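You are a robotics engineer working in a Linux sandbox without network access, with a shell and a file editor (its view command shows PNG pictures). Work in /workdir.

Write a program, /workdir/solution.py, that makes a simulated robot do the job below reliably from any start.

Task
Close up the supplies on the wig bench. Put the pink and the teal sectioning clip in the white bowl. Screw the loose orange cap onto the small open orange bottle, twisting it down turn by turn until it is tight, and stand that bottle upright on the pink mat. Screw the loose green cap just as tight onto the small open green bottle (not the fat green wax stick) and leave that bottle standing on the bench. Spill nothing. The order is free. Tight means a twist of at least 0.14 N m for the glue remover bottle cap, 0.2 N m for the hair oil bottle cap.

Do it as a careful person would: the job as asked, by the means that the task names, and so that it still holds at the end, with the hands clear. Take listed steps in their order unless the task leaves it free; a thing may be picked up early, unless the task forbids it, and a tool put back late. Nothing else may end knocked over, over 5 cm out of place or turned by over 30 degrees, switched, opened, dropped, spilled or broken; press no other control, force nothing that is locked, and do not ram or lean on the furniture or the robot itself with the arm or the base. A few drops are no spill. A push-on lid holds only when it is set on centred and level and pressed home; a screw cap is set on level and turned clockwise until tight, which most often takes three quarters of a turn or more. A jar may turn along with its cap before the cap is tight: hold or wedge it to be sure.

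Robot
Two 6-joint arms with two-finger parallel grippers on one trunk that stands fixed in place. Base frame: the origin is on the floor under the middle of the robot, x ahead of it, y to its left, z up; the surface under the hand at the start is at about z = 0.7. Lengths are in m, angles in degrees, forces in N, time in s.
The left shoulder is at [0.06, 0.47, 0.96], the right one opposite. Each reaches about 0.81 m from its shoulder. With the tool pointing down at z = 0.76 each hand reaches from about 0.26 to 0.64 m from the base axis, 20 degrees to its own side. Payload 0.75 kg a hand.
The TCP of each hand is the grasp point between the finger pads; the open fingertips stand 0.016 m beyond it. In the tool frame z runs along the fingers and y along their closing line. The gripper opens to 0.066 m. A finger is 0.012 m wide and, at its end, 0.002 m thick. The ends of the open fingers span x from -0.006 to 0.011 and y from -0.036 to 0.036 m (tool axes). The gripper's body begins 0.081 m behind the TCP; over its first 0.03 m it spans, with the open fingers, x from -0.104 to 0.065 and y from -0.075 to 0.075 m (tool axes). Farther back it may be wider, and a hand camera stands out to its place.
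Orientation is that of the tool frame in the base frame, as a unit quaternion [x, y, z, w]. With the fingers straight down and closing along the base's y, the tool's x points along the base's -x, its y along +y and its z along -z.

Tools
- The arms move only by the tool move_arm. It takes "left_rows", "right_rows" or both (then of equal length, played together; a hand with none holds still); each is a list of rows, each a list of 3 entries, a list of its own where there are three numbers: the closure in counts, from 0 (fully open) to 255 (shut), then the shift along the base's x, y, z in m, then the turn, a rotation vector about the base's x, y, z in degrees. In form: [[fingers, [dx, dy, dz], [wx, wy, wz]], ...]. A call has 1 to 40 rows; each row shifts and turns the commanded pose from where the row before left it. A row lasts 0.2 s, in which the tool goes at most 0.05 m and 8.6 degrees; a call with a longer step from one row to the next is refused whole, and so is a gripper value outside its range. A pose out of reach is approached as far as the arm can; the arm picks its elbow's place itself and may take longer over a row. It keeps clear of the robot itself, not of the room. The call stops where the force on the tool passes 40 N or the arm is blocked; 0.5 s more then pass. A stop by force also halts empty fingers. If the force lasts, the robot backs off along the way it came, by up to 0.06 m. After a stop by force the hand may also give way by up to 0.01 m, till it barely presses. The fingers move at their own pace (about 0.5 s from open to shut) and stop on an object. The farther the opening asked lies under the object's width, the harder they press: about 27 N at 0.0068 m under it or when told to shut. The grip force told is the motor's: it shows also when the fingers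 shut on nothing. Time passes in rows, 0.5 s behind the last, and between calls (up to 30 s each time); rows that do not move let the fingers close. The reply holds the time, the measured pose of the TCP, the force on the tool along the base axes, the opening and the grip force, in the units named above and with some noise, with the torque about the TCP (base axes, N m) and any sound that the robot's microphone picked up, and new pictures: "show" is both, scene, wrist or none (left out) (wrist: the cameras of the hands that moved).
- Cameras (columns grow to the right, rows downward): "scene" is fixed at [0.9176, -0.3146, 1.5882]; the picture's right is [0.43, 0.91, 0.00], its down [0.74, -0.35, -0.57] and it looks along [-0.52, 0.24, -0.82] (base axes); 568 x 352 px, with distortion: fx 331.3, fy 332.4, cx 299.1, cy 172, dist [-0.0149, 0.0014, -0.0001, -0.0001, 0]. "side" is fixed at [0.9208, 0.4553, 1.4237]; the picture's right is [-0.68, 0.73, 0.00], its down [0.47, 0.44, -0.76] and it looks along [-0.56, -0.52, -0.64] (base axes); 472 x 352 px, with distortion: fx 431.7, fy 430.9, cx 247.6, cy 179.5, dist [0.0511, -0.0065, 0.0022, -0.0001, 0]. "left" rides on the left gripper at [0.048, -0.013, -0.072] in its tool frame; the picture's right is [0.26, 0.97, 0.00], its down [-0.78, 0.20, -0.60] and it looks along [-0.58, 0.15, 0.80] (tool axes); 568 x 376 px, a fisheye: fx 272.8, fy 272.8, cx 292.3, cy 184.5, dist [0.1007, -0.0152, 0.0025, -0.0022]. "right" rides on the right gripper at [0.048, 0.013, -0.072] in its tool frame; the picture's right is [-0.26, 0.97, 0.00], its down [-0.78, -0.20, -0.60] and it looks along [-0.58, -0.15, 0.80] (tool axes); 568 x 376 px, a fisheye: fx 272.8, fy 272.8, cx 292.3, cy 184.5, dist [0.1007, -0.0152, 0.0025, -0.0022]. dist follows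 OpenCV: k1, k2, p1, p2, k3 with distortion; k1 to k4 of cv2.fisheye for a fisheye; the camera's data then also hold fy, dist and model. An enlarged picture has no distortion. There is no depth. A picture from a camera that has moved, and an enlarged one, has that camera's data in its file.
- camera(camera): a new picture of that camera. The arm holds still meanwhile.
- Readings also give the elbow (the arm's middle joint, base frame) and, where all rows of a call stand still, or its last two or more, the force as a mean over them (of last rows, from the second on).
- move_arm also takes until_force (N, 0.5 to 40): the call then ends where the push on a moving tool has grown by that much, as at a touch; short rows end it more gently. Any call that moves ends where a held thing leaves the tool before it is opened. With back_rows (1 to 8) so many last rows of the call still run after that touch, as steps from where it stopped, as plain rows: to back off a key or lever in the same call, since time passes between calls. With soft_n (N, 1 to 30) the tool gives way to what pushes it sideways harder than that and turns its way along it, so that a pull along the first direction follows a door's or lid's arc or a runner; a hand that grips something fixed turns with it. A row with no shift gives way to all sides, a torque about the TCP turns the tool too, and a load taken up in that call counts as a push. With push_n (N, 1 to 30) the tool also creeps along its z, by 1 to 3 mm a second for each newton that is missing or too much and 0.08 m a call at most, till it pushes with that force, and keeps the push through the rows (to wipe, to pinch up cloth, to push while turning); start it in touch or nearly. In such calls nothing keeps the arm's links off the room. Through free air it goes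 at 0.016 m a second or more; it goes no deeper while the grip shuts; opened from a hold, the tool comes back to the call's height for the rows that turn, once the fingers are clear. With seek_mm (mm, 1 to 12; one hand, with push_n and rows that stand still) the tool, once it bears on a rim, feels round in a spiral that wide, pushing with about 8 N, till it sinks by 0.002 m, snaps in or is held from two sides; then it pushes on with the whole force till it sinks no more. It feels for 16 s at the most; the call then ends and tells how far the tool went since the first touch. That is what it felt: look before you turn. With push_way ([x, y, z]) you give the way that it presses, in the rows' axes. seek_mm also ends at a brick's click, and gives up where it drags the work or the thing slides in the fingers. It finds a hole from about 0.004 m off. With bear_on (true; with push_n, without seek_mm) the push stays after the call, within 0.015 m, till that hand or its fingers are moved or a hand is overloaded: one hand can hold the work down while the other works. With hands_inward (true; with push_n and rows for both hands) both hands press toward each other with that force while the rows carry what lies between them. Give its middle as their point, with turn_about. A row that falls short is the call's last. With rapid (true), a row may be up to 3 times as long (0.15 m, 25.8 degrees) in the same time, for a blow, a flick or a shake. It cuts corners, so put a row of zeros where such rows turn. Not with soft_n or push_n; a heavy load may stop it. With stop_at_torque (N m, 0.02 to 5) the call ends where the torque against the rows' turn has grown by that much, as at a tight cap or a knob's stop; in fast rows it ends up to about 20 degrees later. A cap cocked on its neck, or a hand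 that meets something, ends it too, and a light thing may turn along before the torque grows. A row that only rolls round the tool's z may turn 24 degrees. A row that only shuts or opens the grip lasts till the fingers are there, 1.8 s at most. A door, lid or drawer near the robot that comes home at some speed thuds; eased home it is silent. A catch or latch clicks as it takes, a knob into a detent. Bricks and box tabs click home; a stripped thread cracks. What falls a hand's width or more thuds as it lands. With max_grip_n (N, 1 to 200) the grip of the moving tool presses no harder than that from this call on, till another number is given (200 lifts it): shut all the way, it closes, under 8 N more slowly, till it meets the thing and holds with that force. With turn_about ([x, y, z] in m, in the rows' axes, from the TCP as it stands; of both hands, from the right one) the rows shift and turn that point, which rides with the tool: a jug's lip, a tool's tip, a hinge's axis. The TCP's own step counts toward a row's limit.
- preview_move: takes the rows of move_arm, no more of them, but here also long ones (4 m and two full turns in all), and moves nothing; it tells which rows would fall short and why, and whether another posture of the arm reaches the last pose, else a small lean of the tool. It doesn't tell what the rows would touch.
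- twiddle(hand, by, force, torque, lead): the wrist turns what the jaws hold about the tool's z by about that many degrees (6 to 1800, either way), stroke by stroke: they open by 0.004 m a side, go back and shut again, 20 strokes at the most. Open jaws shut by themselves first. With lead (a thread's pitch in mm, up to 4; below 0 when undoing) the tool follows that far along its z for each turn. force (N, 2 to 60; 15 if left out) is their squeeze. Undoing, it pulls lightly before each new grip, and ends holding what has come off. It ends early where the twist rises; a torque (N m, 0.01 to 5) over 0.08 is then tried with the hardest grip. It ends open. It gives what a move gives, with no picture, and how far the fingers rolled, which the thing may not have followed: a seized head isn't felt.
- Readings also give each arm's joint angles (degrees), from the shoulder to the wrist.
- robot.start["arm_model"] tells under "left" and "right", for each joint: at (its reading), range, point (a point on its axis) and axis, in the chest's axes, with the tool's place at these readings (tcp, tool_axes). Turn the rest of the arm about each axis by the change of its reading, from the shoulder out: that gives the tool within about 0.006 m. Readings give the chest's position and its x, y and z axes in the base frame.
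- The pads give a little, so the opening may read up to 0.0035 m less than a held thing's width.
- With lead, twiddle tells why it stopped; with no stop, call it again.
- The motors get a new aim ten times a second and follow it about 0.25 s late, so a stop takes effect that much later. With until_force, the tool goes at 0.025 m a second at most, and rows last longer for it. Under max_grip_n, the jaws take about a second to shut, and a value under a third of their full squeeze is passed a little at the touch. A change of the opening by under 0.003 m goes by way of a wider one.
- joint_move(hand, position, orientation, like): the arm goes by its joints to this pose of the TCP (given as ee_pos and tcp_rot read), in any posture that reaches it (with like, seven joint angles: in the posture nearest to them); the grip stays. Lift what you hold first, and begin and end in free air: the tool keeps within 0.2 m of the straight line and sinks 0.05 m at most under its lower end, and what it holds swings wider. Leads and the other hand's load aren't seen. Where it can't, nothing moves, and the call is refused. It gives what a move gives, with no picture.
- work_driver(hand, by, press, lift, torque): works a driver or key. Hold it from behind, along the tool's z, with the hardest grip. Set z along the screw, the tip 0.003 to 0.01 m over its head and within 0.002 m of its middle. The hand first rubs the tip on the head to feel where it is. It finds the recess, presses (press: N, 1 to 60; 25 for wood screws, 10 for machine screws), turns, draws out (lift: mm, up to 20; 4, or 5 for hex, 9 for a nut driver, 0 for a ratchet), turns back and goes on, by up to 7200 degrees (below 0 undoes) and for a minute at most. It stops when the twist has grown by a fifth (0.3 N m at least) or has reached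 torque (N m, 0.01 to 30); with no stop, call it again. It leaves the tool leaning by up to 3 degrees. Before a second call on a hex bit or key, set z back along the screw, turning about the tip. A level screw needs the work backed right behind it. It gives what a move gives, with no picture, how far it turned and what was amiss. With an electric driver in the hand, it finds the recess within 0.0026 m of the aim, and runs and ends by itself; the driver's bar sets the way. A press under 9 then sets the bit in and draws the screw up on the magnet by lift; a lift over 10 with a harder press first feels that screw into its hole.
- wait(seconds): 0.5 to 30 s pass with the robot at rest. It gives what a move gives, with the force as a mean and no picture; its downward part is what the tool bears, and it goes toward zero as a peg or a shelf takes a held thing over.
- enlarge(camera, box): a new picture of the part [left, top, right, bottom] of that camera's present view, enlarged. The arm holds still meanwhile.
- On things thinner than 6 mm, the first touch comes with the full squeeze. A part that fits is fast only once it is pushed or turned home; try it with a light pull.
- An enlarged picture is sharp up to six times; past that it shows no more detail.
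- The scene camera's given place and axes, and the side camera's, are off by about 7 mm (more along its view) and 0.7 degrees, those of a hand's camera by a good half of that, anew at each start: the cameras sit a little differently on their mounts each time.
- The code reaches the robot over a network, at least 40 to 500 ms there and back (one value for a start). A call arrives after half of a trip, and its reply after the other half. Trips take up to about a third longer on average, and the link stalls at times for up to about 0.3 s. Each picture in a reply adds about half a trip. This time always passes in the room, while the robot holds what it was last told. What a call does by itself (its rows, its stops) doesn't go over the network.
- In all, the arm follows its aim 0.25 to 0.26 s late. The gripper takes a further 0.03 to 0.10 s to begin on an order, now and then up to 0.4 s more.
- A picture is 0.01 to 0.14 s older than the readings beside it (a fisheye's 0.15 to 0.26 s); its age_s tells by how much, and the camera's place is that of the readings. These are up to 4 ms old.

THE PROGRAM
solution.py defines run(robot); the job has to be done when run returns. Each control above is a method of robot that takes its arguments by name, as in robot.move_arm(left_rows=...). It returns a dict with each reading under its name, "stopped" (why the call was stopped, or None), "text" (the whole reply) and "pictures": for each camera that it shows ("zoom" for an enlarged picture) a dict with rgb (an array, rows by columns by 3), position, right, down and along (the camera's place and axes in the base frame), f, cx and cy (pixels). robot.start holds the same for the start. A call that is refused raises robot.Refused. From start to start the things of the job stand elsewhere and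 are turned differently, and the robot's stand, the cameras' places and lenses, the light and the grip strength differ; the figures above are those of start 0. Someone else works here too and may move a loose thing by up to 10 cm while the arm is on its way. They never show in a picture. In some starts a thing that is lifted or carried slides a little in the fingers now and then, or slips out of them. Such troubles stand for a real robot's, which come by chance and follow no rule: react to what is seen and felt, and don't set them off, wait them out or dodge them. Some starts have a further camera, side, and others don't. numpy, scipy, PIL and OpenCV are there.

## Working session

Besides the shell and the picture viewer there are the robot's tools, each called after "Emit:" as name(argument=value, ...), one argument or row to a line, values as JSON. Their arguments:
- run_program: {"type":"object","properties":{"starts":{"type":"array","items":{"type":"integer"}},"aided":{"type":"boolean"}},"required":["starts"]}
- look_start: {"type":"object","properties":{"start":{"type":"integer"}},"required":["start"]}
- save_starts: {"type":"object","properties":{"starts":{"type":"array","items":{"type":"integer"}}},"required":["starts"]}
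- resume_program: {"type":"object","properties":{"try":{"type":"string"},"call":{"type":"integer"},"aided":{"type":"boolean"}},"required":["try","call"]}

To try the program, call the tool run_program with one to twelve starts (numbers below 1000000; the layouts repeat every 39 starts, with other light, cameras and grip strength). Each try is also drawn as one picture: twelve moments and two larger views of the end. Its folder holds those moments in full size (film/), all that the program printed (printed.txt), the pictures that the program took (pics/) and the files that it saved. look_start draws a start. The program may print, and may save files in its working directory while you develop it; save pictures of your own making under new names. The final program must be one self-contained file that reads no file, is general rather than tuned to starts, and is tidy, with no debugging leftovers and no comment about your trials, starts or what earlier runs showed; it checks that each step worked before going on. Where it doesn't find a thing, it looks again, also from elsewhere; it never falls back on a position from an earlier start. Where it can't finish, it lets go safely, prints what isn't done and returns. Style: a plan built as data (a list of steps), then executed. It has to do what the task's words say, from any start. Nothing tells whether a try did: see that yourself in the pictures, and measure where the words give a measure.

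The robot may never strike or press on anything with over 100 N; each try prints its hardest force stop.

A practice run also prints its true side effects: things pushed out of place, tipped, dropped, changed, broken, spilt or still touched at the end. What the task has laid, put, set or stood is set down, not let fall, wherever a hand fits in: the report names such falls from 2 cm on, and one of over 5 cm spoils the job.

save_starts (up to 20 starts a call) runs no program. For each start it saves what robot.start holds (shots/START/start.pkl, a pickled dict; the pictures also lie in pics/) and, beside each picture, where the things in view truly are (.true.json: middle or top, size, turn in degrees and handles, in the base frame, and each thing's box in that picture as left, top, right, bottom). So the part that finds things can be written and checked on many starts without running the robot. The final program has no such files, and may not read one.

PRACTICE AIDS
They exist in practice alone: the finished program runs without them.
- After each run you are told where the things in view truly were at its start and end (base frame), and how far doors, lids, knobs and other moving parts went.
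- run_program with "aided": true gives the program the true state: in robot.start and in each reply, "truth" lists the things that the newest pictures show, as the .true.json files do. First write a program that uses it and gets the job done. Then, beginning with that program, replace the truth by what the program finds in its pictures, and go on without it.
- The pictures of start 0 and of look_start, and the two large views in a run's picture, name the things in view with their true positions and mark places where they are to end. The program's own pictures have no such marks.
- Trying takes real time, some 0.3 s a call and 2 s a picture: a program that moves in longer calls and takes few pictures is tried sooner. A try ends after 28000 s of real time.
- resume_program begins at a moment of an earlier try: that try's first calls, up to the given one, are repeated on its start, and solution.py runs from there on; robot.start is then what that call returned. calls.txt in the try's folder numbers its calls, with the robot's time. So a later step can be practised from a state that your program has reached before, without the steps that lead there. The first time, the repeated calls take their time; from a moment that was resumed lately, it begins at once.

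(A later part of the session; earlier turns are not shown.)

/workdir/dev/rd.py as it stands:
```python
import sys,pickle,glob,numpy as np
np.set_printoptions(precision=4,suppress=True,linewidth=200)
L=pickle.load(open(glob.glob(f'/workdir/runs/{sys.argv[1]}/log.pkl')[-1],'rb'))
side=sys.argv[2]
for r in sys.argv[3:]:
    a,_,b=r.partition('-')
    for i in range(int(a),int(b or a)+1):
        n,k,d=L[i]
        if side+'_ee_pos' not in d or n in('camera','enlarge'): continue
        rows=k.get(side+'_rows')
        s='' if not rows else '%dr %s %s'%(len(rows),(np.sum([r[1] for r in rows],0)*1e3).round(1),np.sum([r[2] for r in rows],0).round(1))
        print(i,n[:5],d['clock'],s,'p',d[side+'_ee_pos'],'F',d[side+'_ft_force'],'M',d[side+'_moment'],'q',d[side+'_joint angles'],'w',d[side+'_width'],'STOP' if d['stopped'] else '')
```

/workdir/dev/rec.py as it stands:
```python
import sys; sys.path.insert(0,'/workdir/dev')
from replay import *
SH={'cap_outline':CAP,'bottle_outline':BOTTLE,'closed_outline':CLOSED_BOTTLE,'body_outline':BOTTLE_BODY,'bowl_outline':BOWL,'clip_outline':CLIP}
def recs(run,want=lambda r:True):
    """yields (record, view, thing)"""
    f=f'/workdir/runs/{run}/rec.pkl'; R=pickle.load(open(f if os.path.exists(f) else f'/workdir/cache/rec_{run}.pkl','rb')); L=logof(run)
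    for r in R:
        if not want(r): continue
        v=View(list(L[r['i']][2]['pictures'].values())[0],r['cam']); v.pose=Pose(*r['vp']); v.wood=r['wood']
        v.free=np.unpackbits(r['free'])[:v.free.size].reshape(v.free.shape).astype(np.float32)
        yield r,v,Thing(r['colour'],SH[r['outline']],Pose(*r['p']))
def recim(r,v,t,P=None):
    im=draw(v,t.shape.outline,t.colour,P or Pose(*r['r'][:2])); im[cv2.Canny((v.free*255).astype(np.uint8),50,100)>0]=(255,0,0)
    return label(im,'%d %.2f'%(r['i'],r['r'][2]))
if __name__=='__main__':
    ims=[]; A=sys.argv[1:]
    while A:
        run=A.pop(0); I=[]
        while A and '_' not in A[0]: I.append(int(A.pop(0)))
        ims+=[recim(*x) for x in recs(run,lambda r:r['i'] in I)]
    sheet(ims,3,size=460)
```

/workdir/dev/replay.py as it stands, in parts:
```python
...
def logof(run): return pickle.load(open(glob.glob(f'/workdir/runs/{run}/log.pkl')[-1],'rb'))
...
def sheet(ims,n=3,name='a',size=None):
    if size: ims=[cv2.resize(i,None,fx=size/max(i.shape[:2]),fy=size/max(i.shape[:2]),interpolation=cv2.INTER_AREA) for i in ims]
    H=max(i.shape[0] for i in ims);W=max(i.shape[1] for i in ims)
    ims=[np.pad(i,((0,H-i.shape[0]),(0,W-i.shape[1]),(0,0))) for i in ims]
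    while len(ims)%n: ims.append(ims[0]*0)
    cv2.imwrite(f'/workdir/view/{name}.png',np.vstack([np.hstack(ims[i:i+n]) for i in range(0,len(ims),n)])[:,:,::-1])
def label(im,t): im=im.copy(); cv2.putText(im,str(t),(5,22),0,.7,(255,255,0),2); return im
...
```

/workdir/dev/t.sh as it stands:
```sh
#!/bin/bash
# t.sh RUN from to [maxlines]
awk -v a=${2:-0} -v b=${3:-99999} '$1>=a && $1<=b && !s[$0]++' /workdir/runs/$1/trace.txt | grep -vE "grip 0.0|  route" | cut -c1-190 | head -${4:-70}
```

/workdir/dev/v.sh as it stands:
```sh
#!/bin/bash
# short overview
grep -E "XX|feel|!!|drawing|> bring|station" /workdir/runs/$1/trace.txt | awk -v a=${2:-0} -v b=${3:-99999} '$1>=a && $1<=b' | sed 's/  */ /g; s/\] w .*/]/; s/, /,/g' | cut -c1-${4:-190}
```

```bash
cd /workdir; grep -a "white bowl" runs/032_start140/trace.txt | cut -c1-150; python dev/rd.py 032_start140 right 573-581 | cut -c1-200; ls runs/032_start140/film; dev/v.sh 032_start140 0 340 130; python dev/rd.py 032_start140 left 60-68 | cut -c1-150
```

```text
13  fit (0.2670 -0.0300 0.7000 y0 t0) [6] 0.05 -> [(0.2721 -0.0298 0.6997 y0 t0) 1] scene white bowl  
27    fit (0.2721 -0.0298 0.7000 y0 t0) [6] 0.05 -> [(0.2707 -0.0254 0.6966 y0 t1) 0.698] left white bowl  
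38  > bring pink clip [96] white bowl
50   > put left [96] white bowl
56    fit (0.2707 -0.0254 0.7000 y0 t0) [6] -> [(0.2714 -0.0262 0.6966 y0 t0) 1] left white bowl  
74  > bring teal clip [19] white bowl
86   > put right [19] white bowl
92    fit (0.2714 -0.0262 0.7000 y0 t0) [6] -> [(0.2684 -0.0253 0.6974 y0 t0) 1] right white bowl  
585    fit (0.2684 -0.0253 0.7000 y0 t0) [6] 0.05 -> [(0.2538 -0.0409 0.7018 y0 t1) 0.438] left white bowl  
586    fit (0.2684 -0.0253 0.7000 y0 t0) [6] 0.05 -> [(0.2546 -0.0333 0.7001 y0 t0) 0.349] scene white bowl  
587    fit (0.2490 -0.0540 0.7000 y0 t0) [6] 0.05 -> [(0.2531 -0.0579 0.6996 y0 t0) 0.954] scene white bowl  
698    fit (0.2531 -0.0579 0.7000 y0 t0) [6] 0.05 -> [(0.2534 -0.0581 0.6998 y0 t0) 0.953] scene white bowl  
573 move_ 792.0  p [0.4492, 0.0109, 0.7623] F [0.2, -0.4, -0.2] M [0.0, 0.02, -0.04] q [39.2, 61.9, 0.0, 85.3, -49.5, -56.5, 28.4] w 0.032 
574 move_ 793.3 2r [-1.7 -1.1 -4.2] [-0.6  1.2 -0.3] p [0.4499, 0.0108, 0.762] F [6.3, 3.5, -0.9] M [0.32, -0.17, 0.23] q [39.3, 61.9, 0.0, 85.4, -49.1, -56.4, 28.6] w 0.032 
575 move_ 794.5 1r [0. 0. 0.] [0. 0. 0.] p [0.4495, 0.0106, 0.7606] F [6.6, 3.2, -4.0] M [0.38, -0.01, 0.02] q [39.3, 61.9, 0.0, 85.5, -49.2, -56.0, 29.0] w 0.0601 
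576 move_ 795.7 1r [0. 0. 0.] [0. 0. 0.] p [0.4491, 0.0106, 0.7596] F [5.0, 3.6, -2.2] M [0.31, -0.06, 0.1] q [39.3, 61.9, 0.0, 85.5, -49.2, -55.8, 29.1] w 0.066 
577 move_ 797.6 5r [  2.2 -34.1  24.2] [ 0.8 -1.6 -0.3] p [0.4478, -0.024, 0.7682] F [11.2, 9.3, -14.3] M [-0.34, 0.09, -0.3] q [35.9, 58.2, 0.0, 92.7, -51.1, -59.4, 27.1] w 0.066 
578 move_ 799.6 6r [-6.2 -1.5 94.7] [-0.2  0.3  0.2] p [0.4469, -0.0248, 0.865] F [11.5, 7.6, -12.2] M [0.37, 0.02, 0.1] q [35.9, 42.8, 0.0, 99.5, -55.6, -54.1, 35.1] w 0.066 
579 move_ 800.7 1r [ 5.5 -1.9 -7.4] [-0.5  0.4 -0.3] p [0.4489, -0.0273, 0.8646] F [-7.3, -3.4, -0.9] M [-0.26, 0.04, -0.25] q [35.5, 42.8, 0.0, 99.5, -56.2, -54.1, 35.6] w 0.066 
580 joint 804.5  p [0.3551, -0.355, 1.0243] F [3.9, 1.4, -7.3] M [0.0, -0.36, -0.06] q [19.9, -1.0, 0.0, 98.7, 2.3, 92.4, 3.5] w 0.066 
581 move_ 805.5 1r [ 0.8  0.  -7.1] [-0.4  0.6 -0.2] p [0.3547, -0.355, 1.0248] F [4.6, 1.1, 1.2] M [-0.19, 0.29, 0.04] q [19.9, -1.0, 0.0, 98.7, 2.3, 92.5, 3.5] w 0.066 
00_0s.png
01_27s.png
02_77s.png
03_113s.png
04_177s.png
05_247s.png
06_382s.png
07_525s.png
08_648s.png
09_763s.png
10_894s.png
11_960s.png
38 > bring pink clip [96] white bowl
74 > bring teal clip [19] white bowl
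104 station orange bottle orange cap 6.18 (0.4003 0.0022 0.7000 y94 t0) holder right 4s
104 station orange bottle orange cap green bottle 2.81 (0.4963 0.0742 0.7000 y51 t0) holder right 4s
104 > bring green bottle [384]
139 > bring orange bottle [[0 (0.4963 0.0742 0.7000 y51 t0)]]
225 feel (-6.8 -1.3 1.0) (-5.8 0.8 -0.2) (-3.2 -2.0 -0.4) (-2.2 2.3 -0.4) (-1.9 -1.1 -0.5) (-0.4 4.8 -0.1) (-0.8 -1.4 -3.9) (-0.3 
60 move_ 78.0 2r [ 2.9  2.1 -0.4] [0.2 0.2 0.3] p [0.2703, -0.0397, 0.7535] F [-4.4, 10.1, 3.8] M [-0.33, -0.12, 0.11] q [66.2, 42.4, 0.0, 92.3, 12.2,
61 move_ 79.0 1r [-1.9 -3.6  9.2] [-0.9 -0.7 -0.3] p [0.2706, -0.0395, 0.7534] F [0.1, 2.4, -0.9] M [-0.16, -0.03, 0.07] q [66.2, 42.4, 0.0, 92.2, 11.
62 move_ 80.2 1r [0. 0. 0.] [0. 0. 0.] p [0.2697, -0.0402, 0.7535] F [0.8, -3.5, -0.5] M [0.2, 0.1, -0.09] q [66.2, 42.4, 0.0, 92.2, 12.7, 18.4, -24.2
63 move_ 82.0 5r [-3.1 15.7 39.6] [-1.  -0.1  0.4] p [0.2645, -0.026, 0.784] F [5.8, -15.3, -9.6] M [-0.33, -0.16, 0.11] q [66.2, 36.3, 0.0, 97.2, 11.
64 move_ 83.8 5r [-11.7  43.1  70. ] [ 0.3 -0.1  0.2] p [0.253, 0.0129, 0.8579] F [5.4, -15.6, -7.9] M [-0.41, -0.1, 0.1] q [65.4, 21.5, 0.0, 106.3, 1
65 move_ 84.8 1r [-3.6 -3.1 -9. ] [ 0.1  0.2 -0.2] p [0.2524, 0.0134, 0.8576] F [3.8, -5.5, 0.2] M [0.34, 0.29, -0.01] q [65.5, 21.4, 0.0, 106.4, 10.0
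66 move_ 86.1 1r [0. 0. 0.] [0. 0. 0.] p [0.2524, 0.0135, 0.8576] F [3.8, -7.0, -0.1] M [0.3, 0.2, -0.04] q [65.5, 21.4, 0.0, 106.4, 9.9, 24.7, -21.5]
68 joint 90.0  p [0.3557, 0.3628, 1.0242] F [-0.5, -0.5, -10.4] M [-0.27, -0.35, -0.04] q [21.0, -0.8, 0.0, 98.6, -1.7, 93.2, -1.9] w 0.0658 
```

View /workdir/runs/032_start140/film.png

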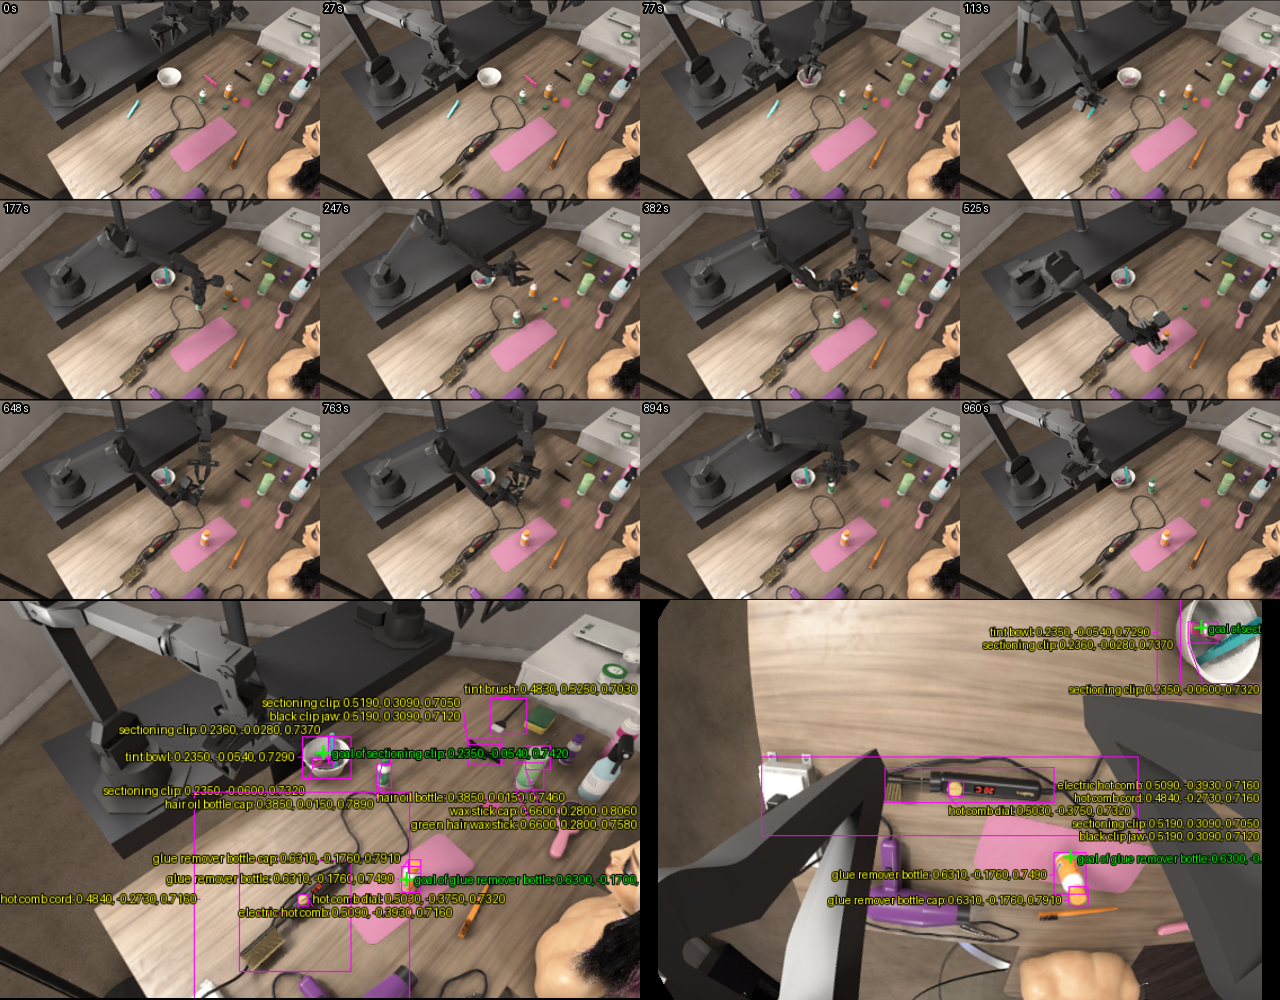

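```bash
cd /workdir; dev/t.sh 032_start140 56 104 | grep -E "lower|settle|grip|transfer" | cut -c1-170; python dev/rd.py 032_start140 right 90-102 | cut -c1-175; cat > /tmp/t13.py <<'E'
import sys; sys.path.insert(0,'/workdir/dev')
from rec import *
L=logof(sys.argv[1]); sheet([label(list(L[int(i)][2]['pictures'].values())[0]['rgb'],i) for i in sys.argv[2:]],3,size=460)
E
cp /tmp/t13.py dev/pic.py; python dev/pic.py 032_start140 67 92 104; python - <<'E'
import re,glob
E
```

```text
58    settle (0.2871 -0.0422 0.7685 y-75 l29) 0.002 0.04 -> None left e[ 1.7  1.  -0.3] 0.1 
60    lower left (0.2859 -0.0378 0.7360 y105 t29) -> None at (0.2845 -0.0373 0.7313 y105 t29) F[-4.4 10.1  3.8]  
74   transfer teal clip [19] [left right] [pink clip] -> [right (0.2776 -0.2912 0.7000 y-69 t0) (-0.0090 0.0000 0.0185 y0 l0)]  
81    settle (0.2751 -0.2830 0.7535 y-69 l0) 0.003 -> None right e[-1.7 -0.8 -0.7] 0.2 
84    settle (0.2745 -0.2833 0.7169 y-69 l0) -> None right e[0.2 1.4 0.1] 0.3 
86    grip 0 -> None right w0.0108 f33.2 
95    settle (0.2472 -0.0315 0.7649 y-30 l-29) 0.002 0.04 -> None right e[-1.3 -0.2  0.1] 0.4 
97    lower right (0.2475 -0.0316 0.7360 y-30 t29) -> None at (0.2479 -0.0318 0.7329 y-30 t29) F[ 2.8  5.4 -9. ]  
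104    transfer green bottle [384] [left right] [] -> [right (0.4835 -0.0007 0.7000 y48 t0) (0.0019 0.0000 0.0526 y0 l15)]  
90 move_ 124.8 5r [ -1.5  -1.1 -54.9] [-0.1  0.2 -0.6] p [0.2255, -0.0286, 0.7961] F [1.6, 2.9, 5.6] M [-0.28, 0.2, 0.02] q [68.4, 36.2, 0.0, 88.6, 3.1, 55.2, 100.9] w 0.0108 
91 move_ 125.8 1r [ 2.3  3.8 10.2] [ 1.3 -0.5  0. ] p [0.2254, -0.0283, 0.7959] F [1.3, 0.2, -1.3] M [0.05, 0.1, 0.0] q [68.4, 36.2, 0.0, 88.7, 3.1, 55.1, 101.0] w 0.0108 
93 move_ 128.3 6r [  9.9  -4.8 -32.6] [14.5 24.6  0.1] p [0.2359, -0.0312, 0.7709] F [-8.6, -9.1, 5.0] M [0.08, -0.43, -0.09] q [55.6, 41.8, 0.0, 90.5, 38.4, 56.0, 65.7] w 0.0
94 move_ 129.6 2r [ 2.6  6.3 21.2] [ 2.1 -0.8  0.1] p [0.2332, -0.0311, 0.773] F [0.3, 1.9, -9.5] M [0.1, -0.33, -0.06] q [55.6, 41.7, 0.0, 90.4, 39.0, 56.9, 65.3] w 0.0108 
95 move_ 130.6 1r [ -3.3  -3.8 -10.8] [-1.2  0.8  0.1] p [0.2333, -0.0309, 0.7733] F [0.1, 1.6, -2.9] M [0.09, -0.26, -0.13] q [55.6, 41.7, 0.0, 90.4, 39.0, 56.9, 65.3] w 0.01
96 move_ 132.2 4r [ -0.2  -1.4 -19.9] [-0.7  0.2 -0.2] p [0.235, -0.0306, 0.762] F [-3.9, -6.2, 5.3] M [-0.11, 0.28, 0.19] q [55.6, 43.1, 0.0, 90.2, 39.1, 55.5, 64.8] w 0.0108
97 move_ 133.5 2r [ 3.2  4.6 18.7] [ 1.7 -1.2 -0. ] p [0.2351, -0.0307, 0.762] F [2.8, 5.4, -9.0] M [0.2, -0.24, -0.22] q [55.6, 43.1, 0.0, 90.2, 39.0, 55.6, 64.8] w 0.0108 
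98 move_ 134.5 1r [-0.9 -2.6 -9.6] [-1.1  0.5  0. ] p [0.2357, -0.0303, 0.7621] F [4.5, 7.9, -2.3] M [-0.19, 0.22, 0.22] q [55.6, 43.1, 0.0, 90.2, 39.1, 55.4, 64.3] w 0.0108 
99 move_ 135.6 1r [0. 0. 0.] [0. 0. 0.] p [0.2361, -0.0301, 0.7622] F [4.8, 7.4, -1.9] M [-0.15, 0.14, 0.2] q [55.5, 43.1, 0.0, 90.2, 39.3, 55.3, 64.3] w 0.0268 
100 move_ 137.4 5r [18.6 -6.5 41. ] [ 1.4 -1.1 -0.1] p [0.2512, -0.039, 0.7916] F [1.2, 3.1, -9.3] M [0.23, -0.21, -0.2] q [53.3, 39.5, 0.0, 90.2, 37.3, 59.0, 65.4] w 0.0268 
101 move_ 139.2 5r [ 33.7 -25.9  74.7] [-0.1 -0.1  0.3] p [0.285, -0.0629, 0.8656] F [-0.6, -0.4, -9.4] M [0.26, -0.2, -0.22] q [48.4, 32.0, 0.0, 87.3, 33.0, 70.0, 67.9] w 0.0
102 move_ 140.2 1r [ -3.7  -2.5 -12.8] [-1.1  0.7  0.2] p [0.2854, -0.0632, 0.8657] F [-2.2, -1.7, -0.8] M [0.15, -0.06, -0.12] q [48.4, 32.0, 0.0, 87.2, 32.9, 70.0, 68.0] w 0
```

View /workdir/view/a.png

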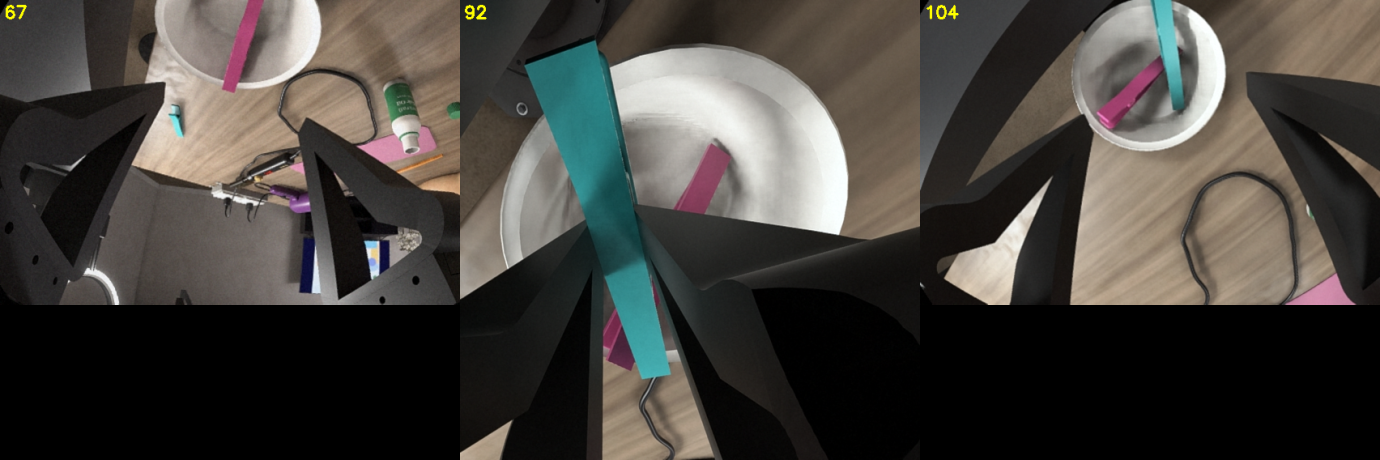

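```bash
cd /workdir; dev/t.sh 032_start136 461 760 200 | grep -E "twists|XX|cap_over|grip 0 |> " | cut -c1-170 | head -30; dev/t.sh 032_start136 560 583 | cut -c1-150; python dev/rd.py 032_start136 left 572-583 | cut -c1-185;  dev/t.sh 032_start138 528 541 | cut -c1-150; python dev/rec.py 032_start136 576 578 579 580 581 032_start138 540 597 615
```

```text
465   > tighten left right green cap 0.2
465    stroke left green cap -> <19>  
470    view left -> _ 0.69 [-1.2  1.6  0.4  0.1 -0.2 -0.1] > [-1.   1.4  0.3  0.1 -0.1 -0.1]  
471    fit (0.4709 0.0493 0.7836 y81 t0) [6] -> [(0.4735 0.0437 0.7830 y81 t0) 0.906] left green cap  
478    settle (0.4737 0.0447 0.8366 y111 l0) 0.003 -> None left e[ -5.6   4.8 -13.8] 1.5 
479    fit (0.4735 0.0437 0.7836 y81 t0) [6] -> [(0.4732 0.0422 0.7837 y81 t0) 0.863] left green cap  
486    settle (0.4733 0.0432 0.8017 y111 l-0) -> None left e[ -7.    6.3 -12.4] 1.8 
487    fit (0.4732 0.0422 0.7836 y81 t0) [6] -> [(0.4734 0.0420 0.7830 y81 t0) 0.82] left green cap  
494    settle (0.4735 0.0430 0.8010 y111 l-0) -> None left e[ -6.4   8.7 -11.8] 2.0 
495    fit (0.4734 0.0420 0.7836 y81 t0) [6] -> [(0.4733 0.0421 0.7829 y81 t0) 0.82] left green cap  
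502    settle (0.4734 0.0431 0.8009 y111 l-0) -> None left e[ -7.4   7.  -13.3] 2.0 
503    fit (0.4733 0.0421 0.7836 y81 t0) [6] -> [(0.4730 0.0423 0.7830 y81 t0) 0.84] left green cap  
519    settle (0.4731 0.0433 0.8010 y111 l-0) -> None left e[ -7.1   6.  -10.4] 2.1 
520    fit (0.4730 0.0423 0.7836 y81 t0) [6] -> [(0.4725 0.0426 0.7835 y81 t0) 0.74] left green cap  
526    settle (0.4727 0.0435 0.8015 y111 l-0) -> None left e[-2.1  1.  -2.3] 0.4 
527    fit (0.4725 0.0426 0.7836 y81 t0) [6] -> [(0.4735 0.0421 0.7845 y81 t0) 0.72] left green cap  
534    settle (0.4736 0.0431 0.8025 y111 l0) -> None left e[-4.9  5.  -6.6] 1.4 
535    fit (0.4735 0.0421 0.7836 y81 t0) [6] -> [(0.4728 0.0425 0.7837 y81 t0) 0.72] left green cap  
536    grip 0 -> None left w0.0222 f33.0 
555    twists [4, -1, -2, 2, 4, 5, 8, 10, 7, 8, 5, 4, 5, 7, 5, 7, 7, 2, 8, 6, 8, 4, 8, 7, 10, 2, 8] w 0.0222 []
564    settle (0.4729 0.0435 0.8017 y111 l-0) -> None left e[ -9.1   8.8 -14.1] 2.2 
565    fit (0.4728 0.0425 0.7836 y81 t0) [6] -> [(0.4700 0.0443 0.7818 y81 t0) 0.94] left green cap  
572    settle (0.4702 0.0453 0.7999 y111 l-0) -> None left e[ -7.5   8.7 -13. ] 2.3 
573    fit (0.4700 0.0443 0.7836 y81 t0) [6] -> [(0.4706 0.0443 0.7817 y81 t0) 0.939] left green cap  
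580    settle (0.4707 0.0453 0.7997 y111 l-0) -> None left e[ -8.9  10.2 -14.1] 2.8 
581    fit (0.4706 0.0443 0.7836 y81 t0) [6] -> [(0.4707 0.0441 0.7814 y81 t0) 0.94] left green cap  
582    grip 0 -> None left w0.0177 f33.3 
582    XX tighten left right green cap 0.2 the fingers did not close on the green cap
582  > start_over
591   > let_stand right
564    settle (0.4729 0.0435 0.8017 y111 l-0) -> None left e[ -9.1   8.8 -14.1] 2.2 
565    fit (0.4728 0.0425 0.7836 y81 t0) [6] -> [(0.4700 0.0443 0.7818 y81 t0) 0.94] left green cap  
572    settle (0.4702 0.0453 0.7999 y111 l-0) -> None left e[ -7.5   8.7 -13. ] 2.3 
573    fit (0.4700 0.0443 0.7836 y81 t0) [6] -> [(0.4706 0.0443 0.7817 y81 t0) 0.939] left green cap  
580    settle (0.4707 0.0453 0.7997 y111 l-0) -> None left e[ -8.9  10.2 -14.1] 2.8 
581    fit (0.4706 0.0443 0.7836 y81 t0) [6] -> [(0.4707 0.0441 0.7814 y81 t0) 0.94] left green cap  
582    grip 0 -> None left w0.0177 f33.3 
582    XX tighten left right green cap 0.2 the fingers did not close on the green cap
582  > start_over
572 move_ 759.5 1r [-1.   4.3  3.7] [0.4 0.2 0.3] p [0.4559, 0.065, 0.7879] F [14.9, -15.7, -2.6] M [-0.11, 0.1, 0.02] q [45.8, 61.7, 0.0, 40.4, -0.2, 83.5, 154.4] w 0.0441 
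574 move_ 761.6 4r [ 4.5 -4.3 -2.4] [-0.8 -0.8  0. ] p [0.4618, 0.0595, 0.7952] F [-17.8, 19.3, 0.3] M [-0.35, -0.19, 0.03] q [45.7, 62.0, 0.0, 38.4, -0.4, 83.5, 154.3] w 0.0441 
575 move_ 763.0 3r [-1.9  1.  -1.4] [0.3 0.6 0.1] p [0.4601, 0.0613, 0.793] F [-14.6, 13.5, 0.4] M [-0.23, -0.34, -0.01] q [45.7, 61.9, 0.0, 38.9, -0.4, 83.6, 154.3] w 0.0441 
576 move_ 764.3 3r [-0.5 -0.5 -0. ] [-0.1  0.1  0. ] p [0.4587, 0.061, 0.7935] F [-6.8, 7.8, 1.9] M [0.16, -0.01, -0.05] q [45.7, 61.9, 0.0, 38.8, 0.0, 83.9, 154.3] w 0.0441 
577 move_ 765.7 3r [ 1.9 -0.5 -0.1] [-0.2 -0.5  0. ] p [0.46, 0.0601, 0.7938] F [-17.0, 16.2, 2.1] M [0.06, 0.11, 0.02] q [45.7, 62.0, 0.0, 38.6, 0.0, 83.7, 154.3] w 0.0441 
578 move_ 767.0 3r [-0.8  1.1  0.2] [ 0.4  0.2 -0. ] p [0.46, 0.0604, 0.7944] F [-18.5, 19.0, 0.4] M [-0.42, -0.19, 0.03] q [45.7, 62.0, 0.0, 38.4, -0.1, 83.9, 154.3] w 0.0441 
579 move_ 768.4 3r [-0.1  0.1  0. ] [ 0.1  0.  -0. ] p [0.4601, 0.0609, 0.7943] F [-18.3, 18.2, 0.4] M [-0.36, -0.18, 0.08] q [45.7, 62.1, 0.0, 38.4, -0.1, 84.0, 154.3] w 0.0441 
580 move_ 769.4 1r [-3.8  3.8  1.8] [ 0.4  0.7 -0.1] p [0.455, 0.0665, 0.7867] F [19.9, -21.1, 0.3] M [0.27, 0.28, -0.03] q [45.7, 61.7, 0.0, 40.6, -0.1, 83.6, 154.3] w 0.0441 
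582 move_ 771.0 1r [0. 0. 0.] [0. 0. 0.] p [0.4593, 0.071, 0.7883] F [9.7, -6.8, 0.4] M [0.21, -0.14, -0.01] q [45.2, 61.5, 0.0, 40.7, -0.6, 83.7, 154.4] w 0.0177 
583 move_ 772.2 1r [0. 0. 0.] [0. 0. 0.] p [0.4561, 0.0679, 0.7884] F [10.0, -9.8, -1.5] M [0.2, 0.06, -0.02] q [45.5, 61.5, 0.0, 40.7, -0.4, 83.7, 154.3] w 0.0375 
529    settle (0.2629 -0.1101 0.8005 y115 l80) 0.004 -> None right e[-4.3 -0.9  6.9] 2.6 
530    fit (0.2449 -0.0718 0.7000 y115 t0) [6] -> [(0.2432 -0.0742 0.7093 y115 t0) 0.932] right green bottle  
531    fit (0.2449 -0.0718 0.7000 y115 t0) [6] -> [(0.2385 -0.0664 0.6963 y115 t0) 0.398] right green bottle  
539    settle (0.2565 -0.1047 0.7655 y115 l80) 0.003 -> None right e[-2.7 -0.3  7.6] 2.3 
540    fit (0.2385 -0.0664 0.7000 y115 t0) [6] -> [(0.2385 -0.0653 0.6997 y115 t0) 0.319] right green bottle  
540    XX take right green bottle (-0.0079 0.0000 0.0594 y0 l80) the green bottle does not show where it should be
540  > start_over
```

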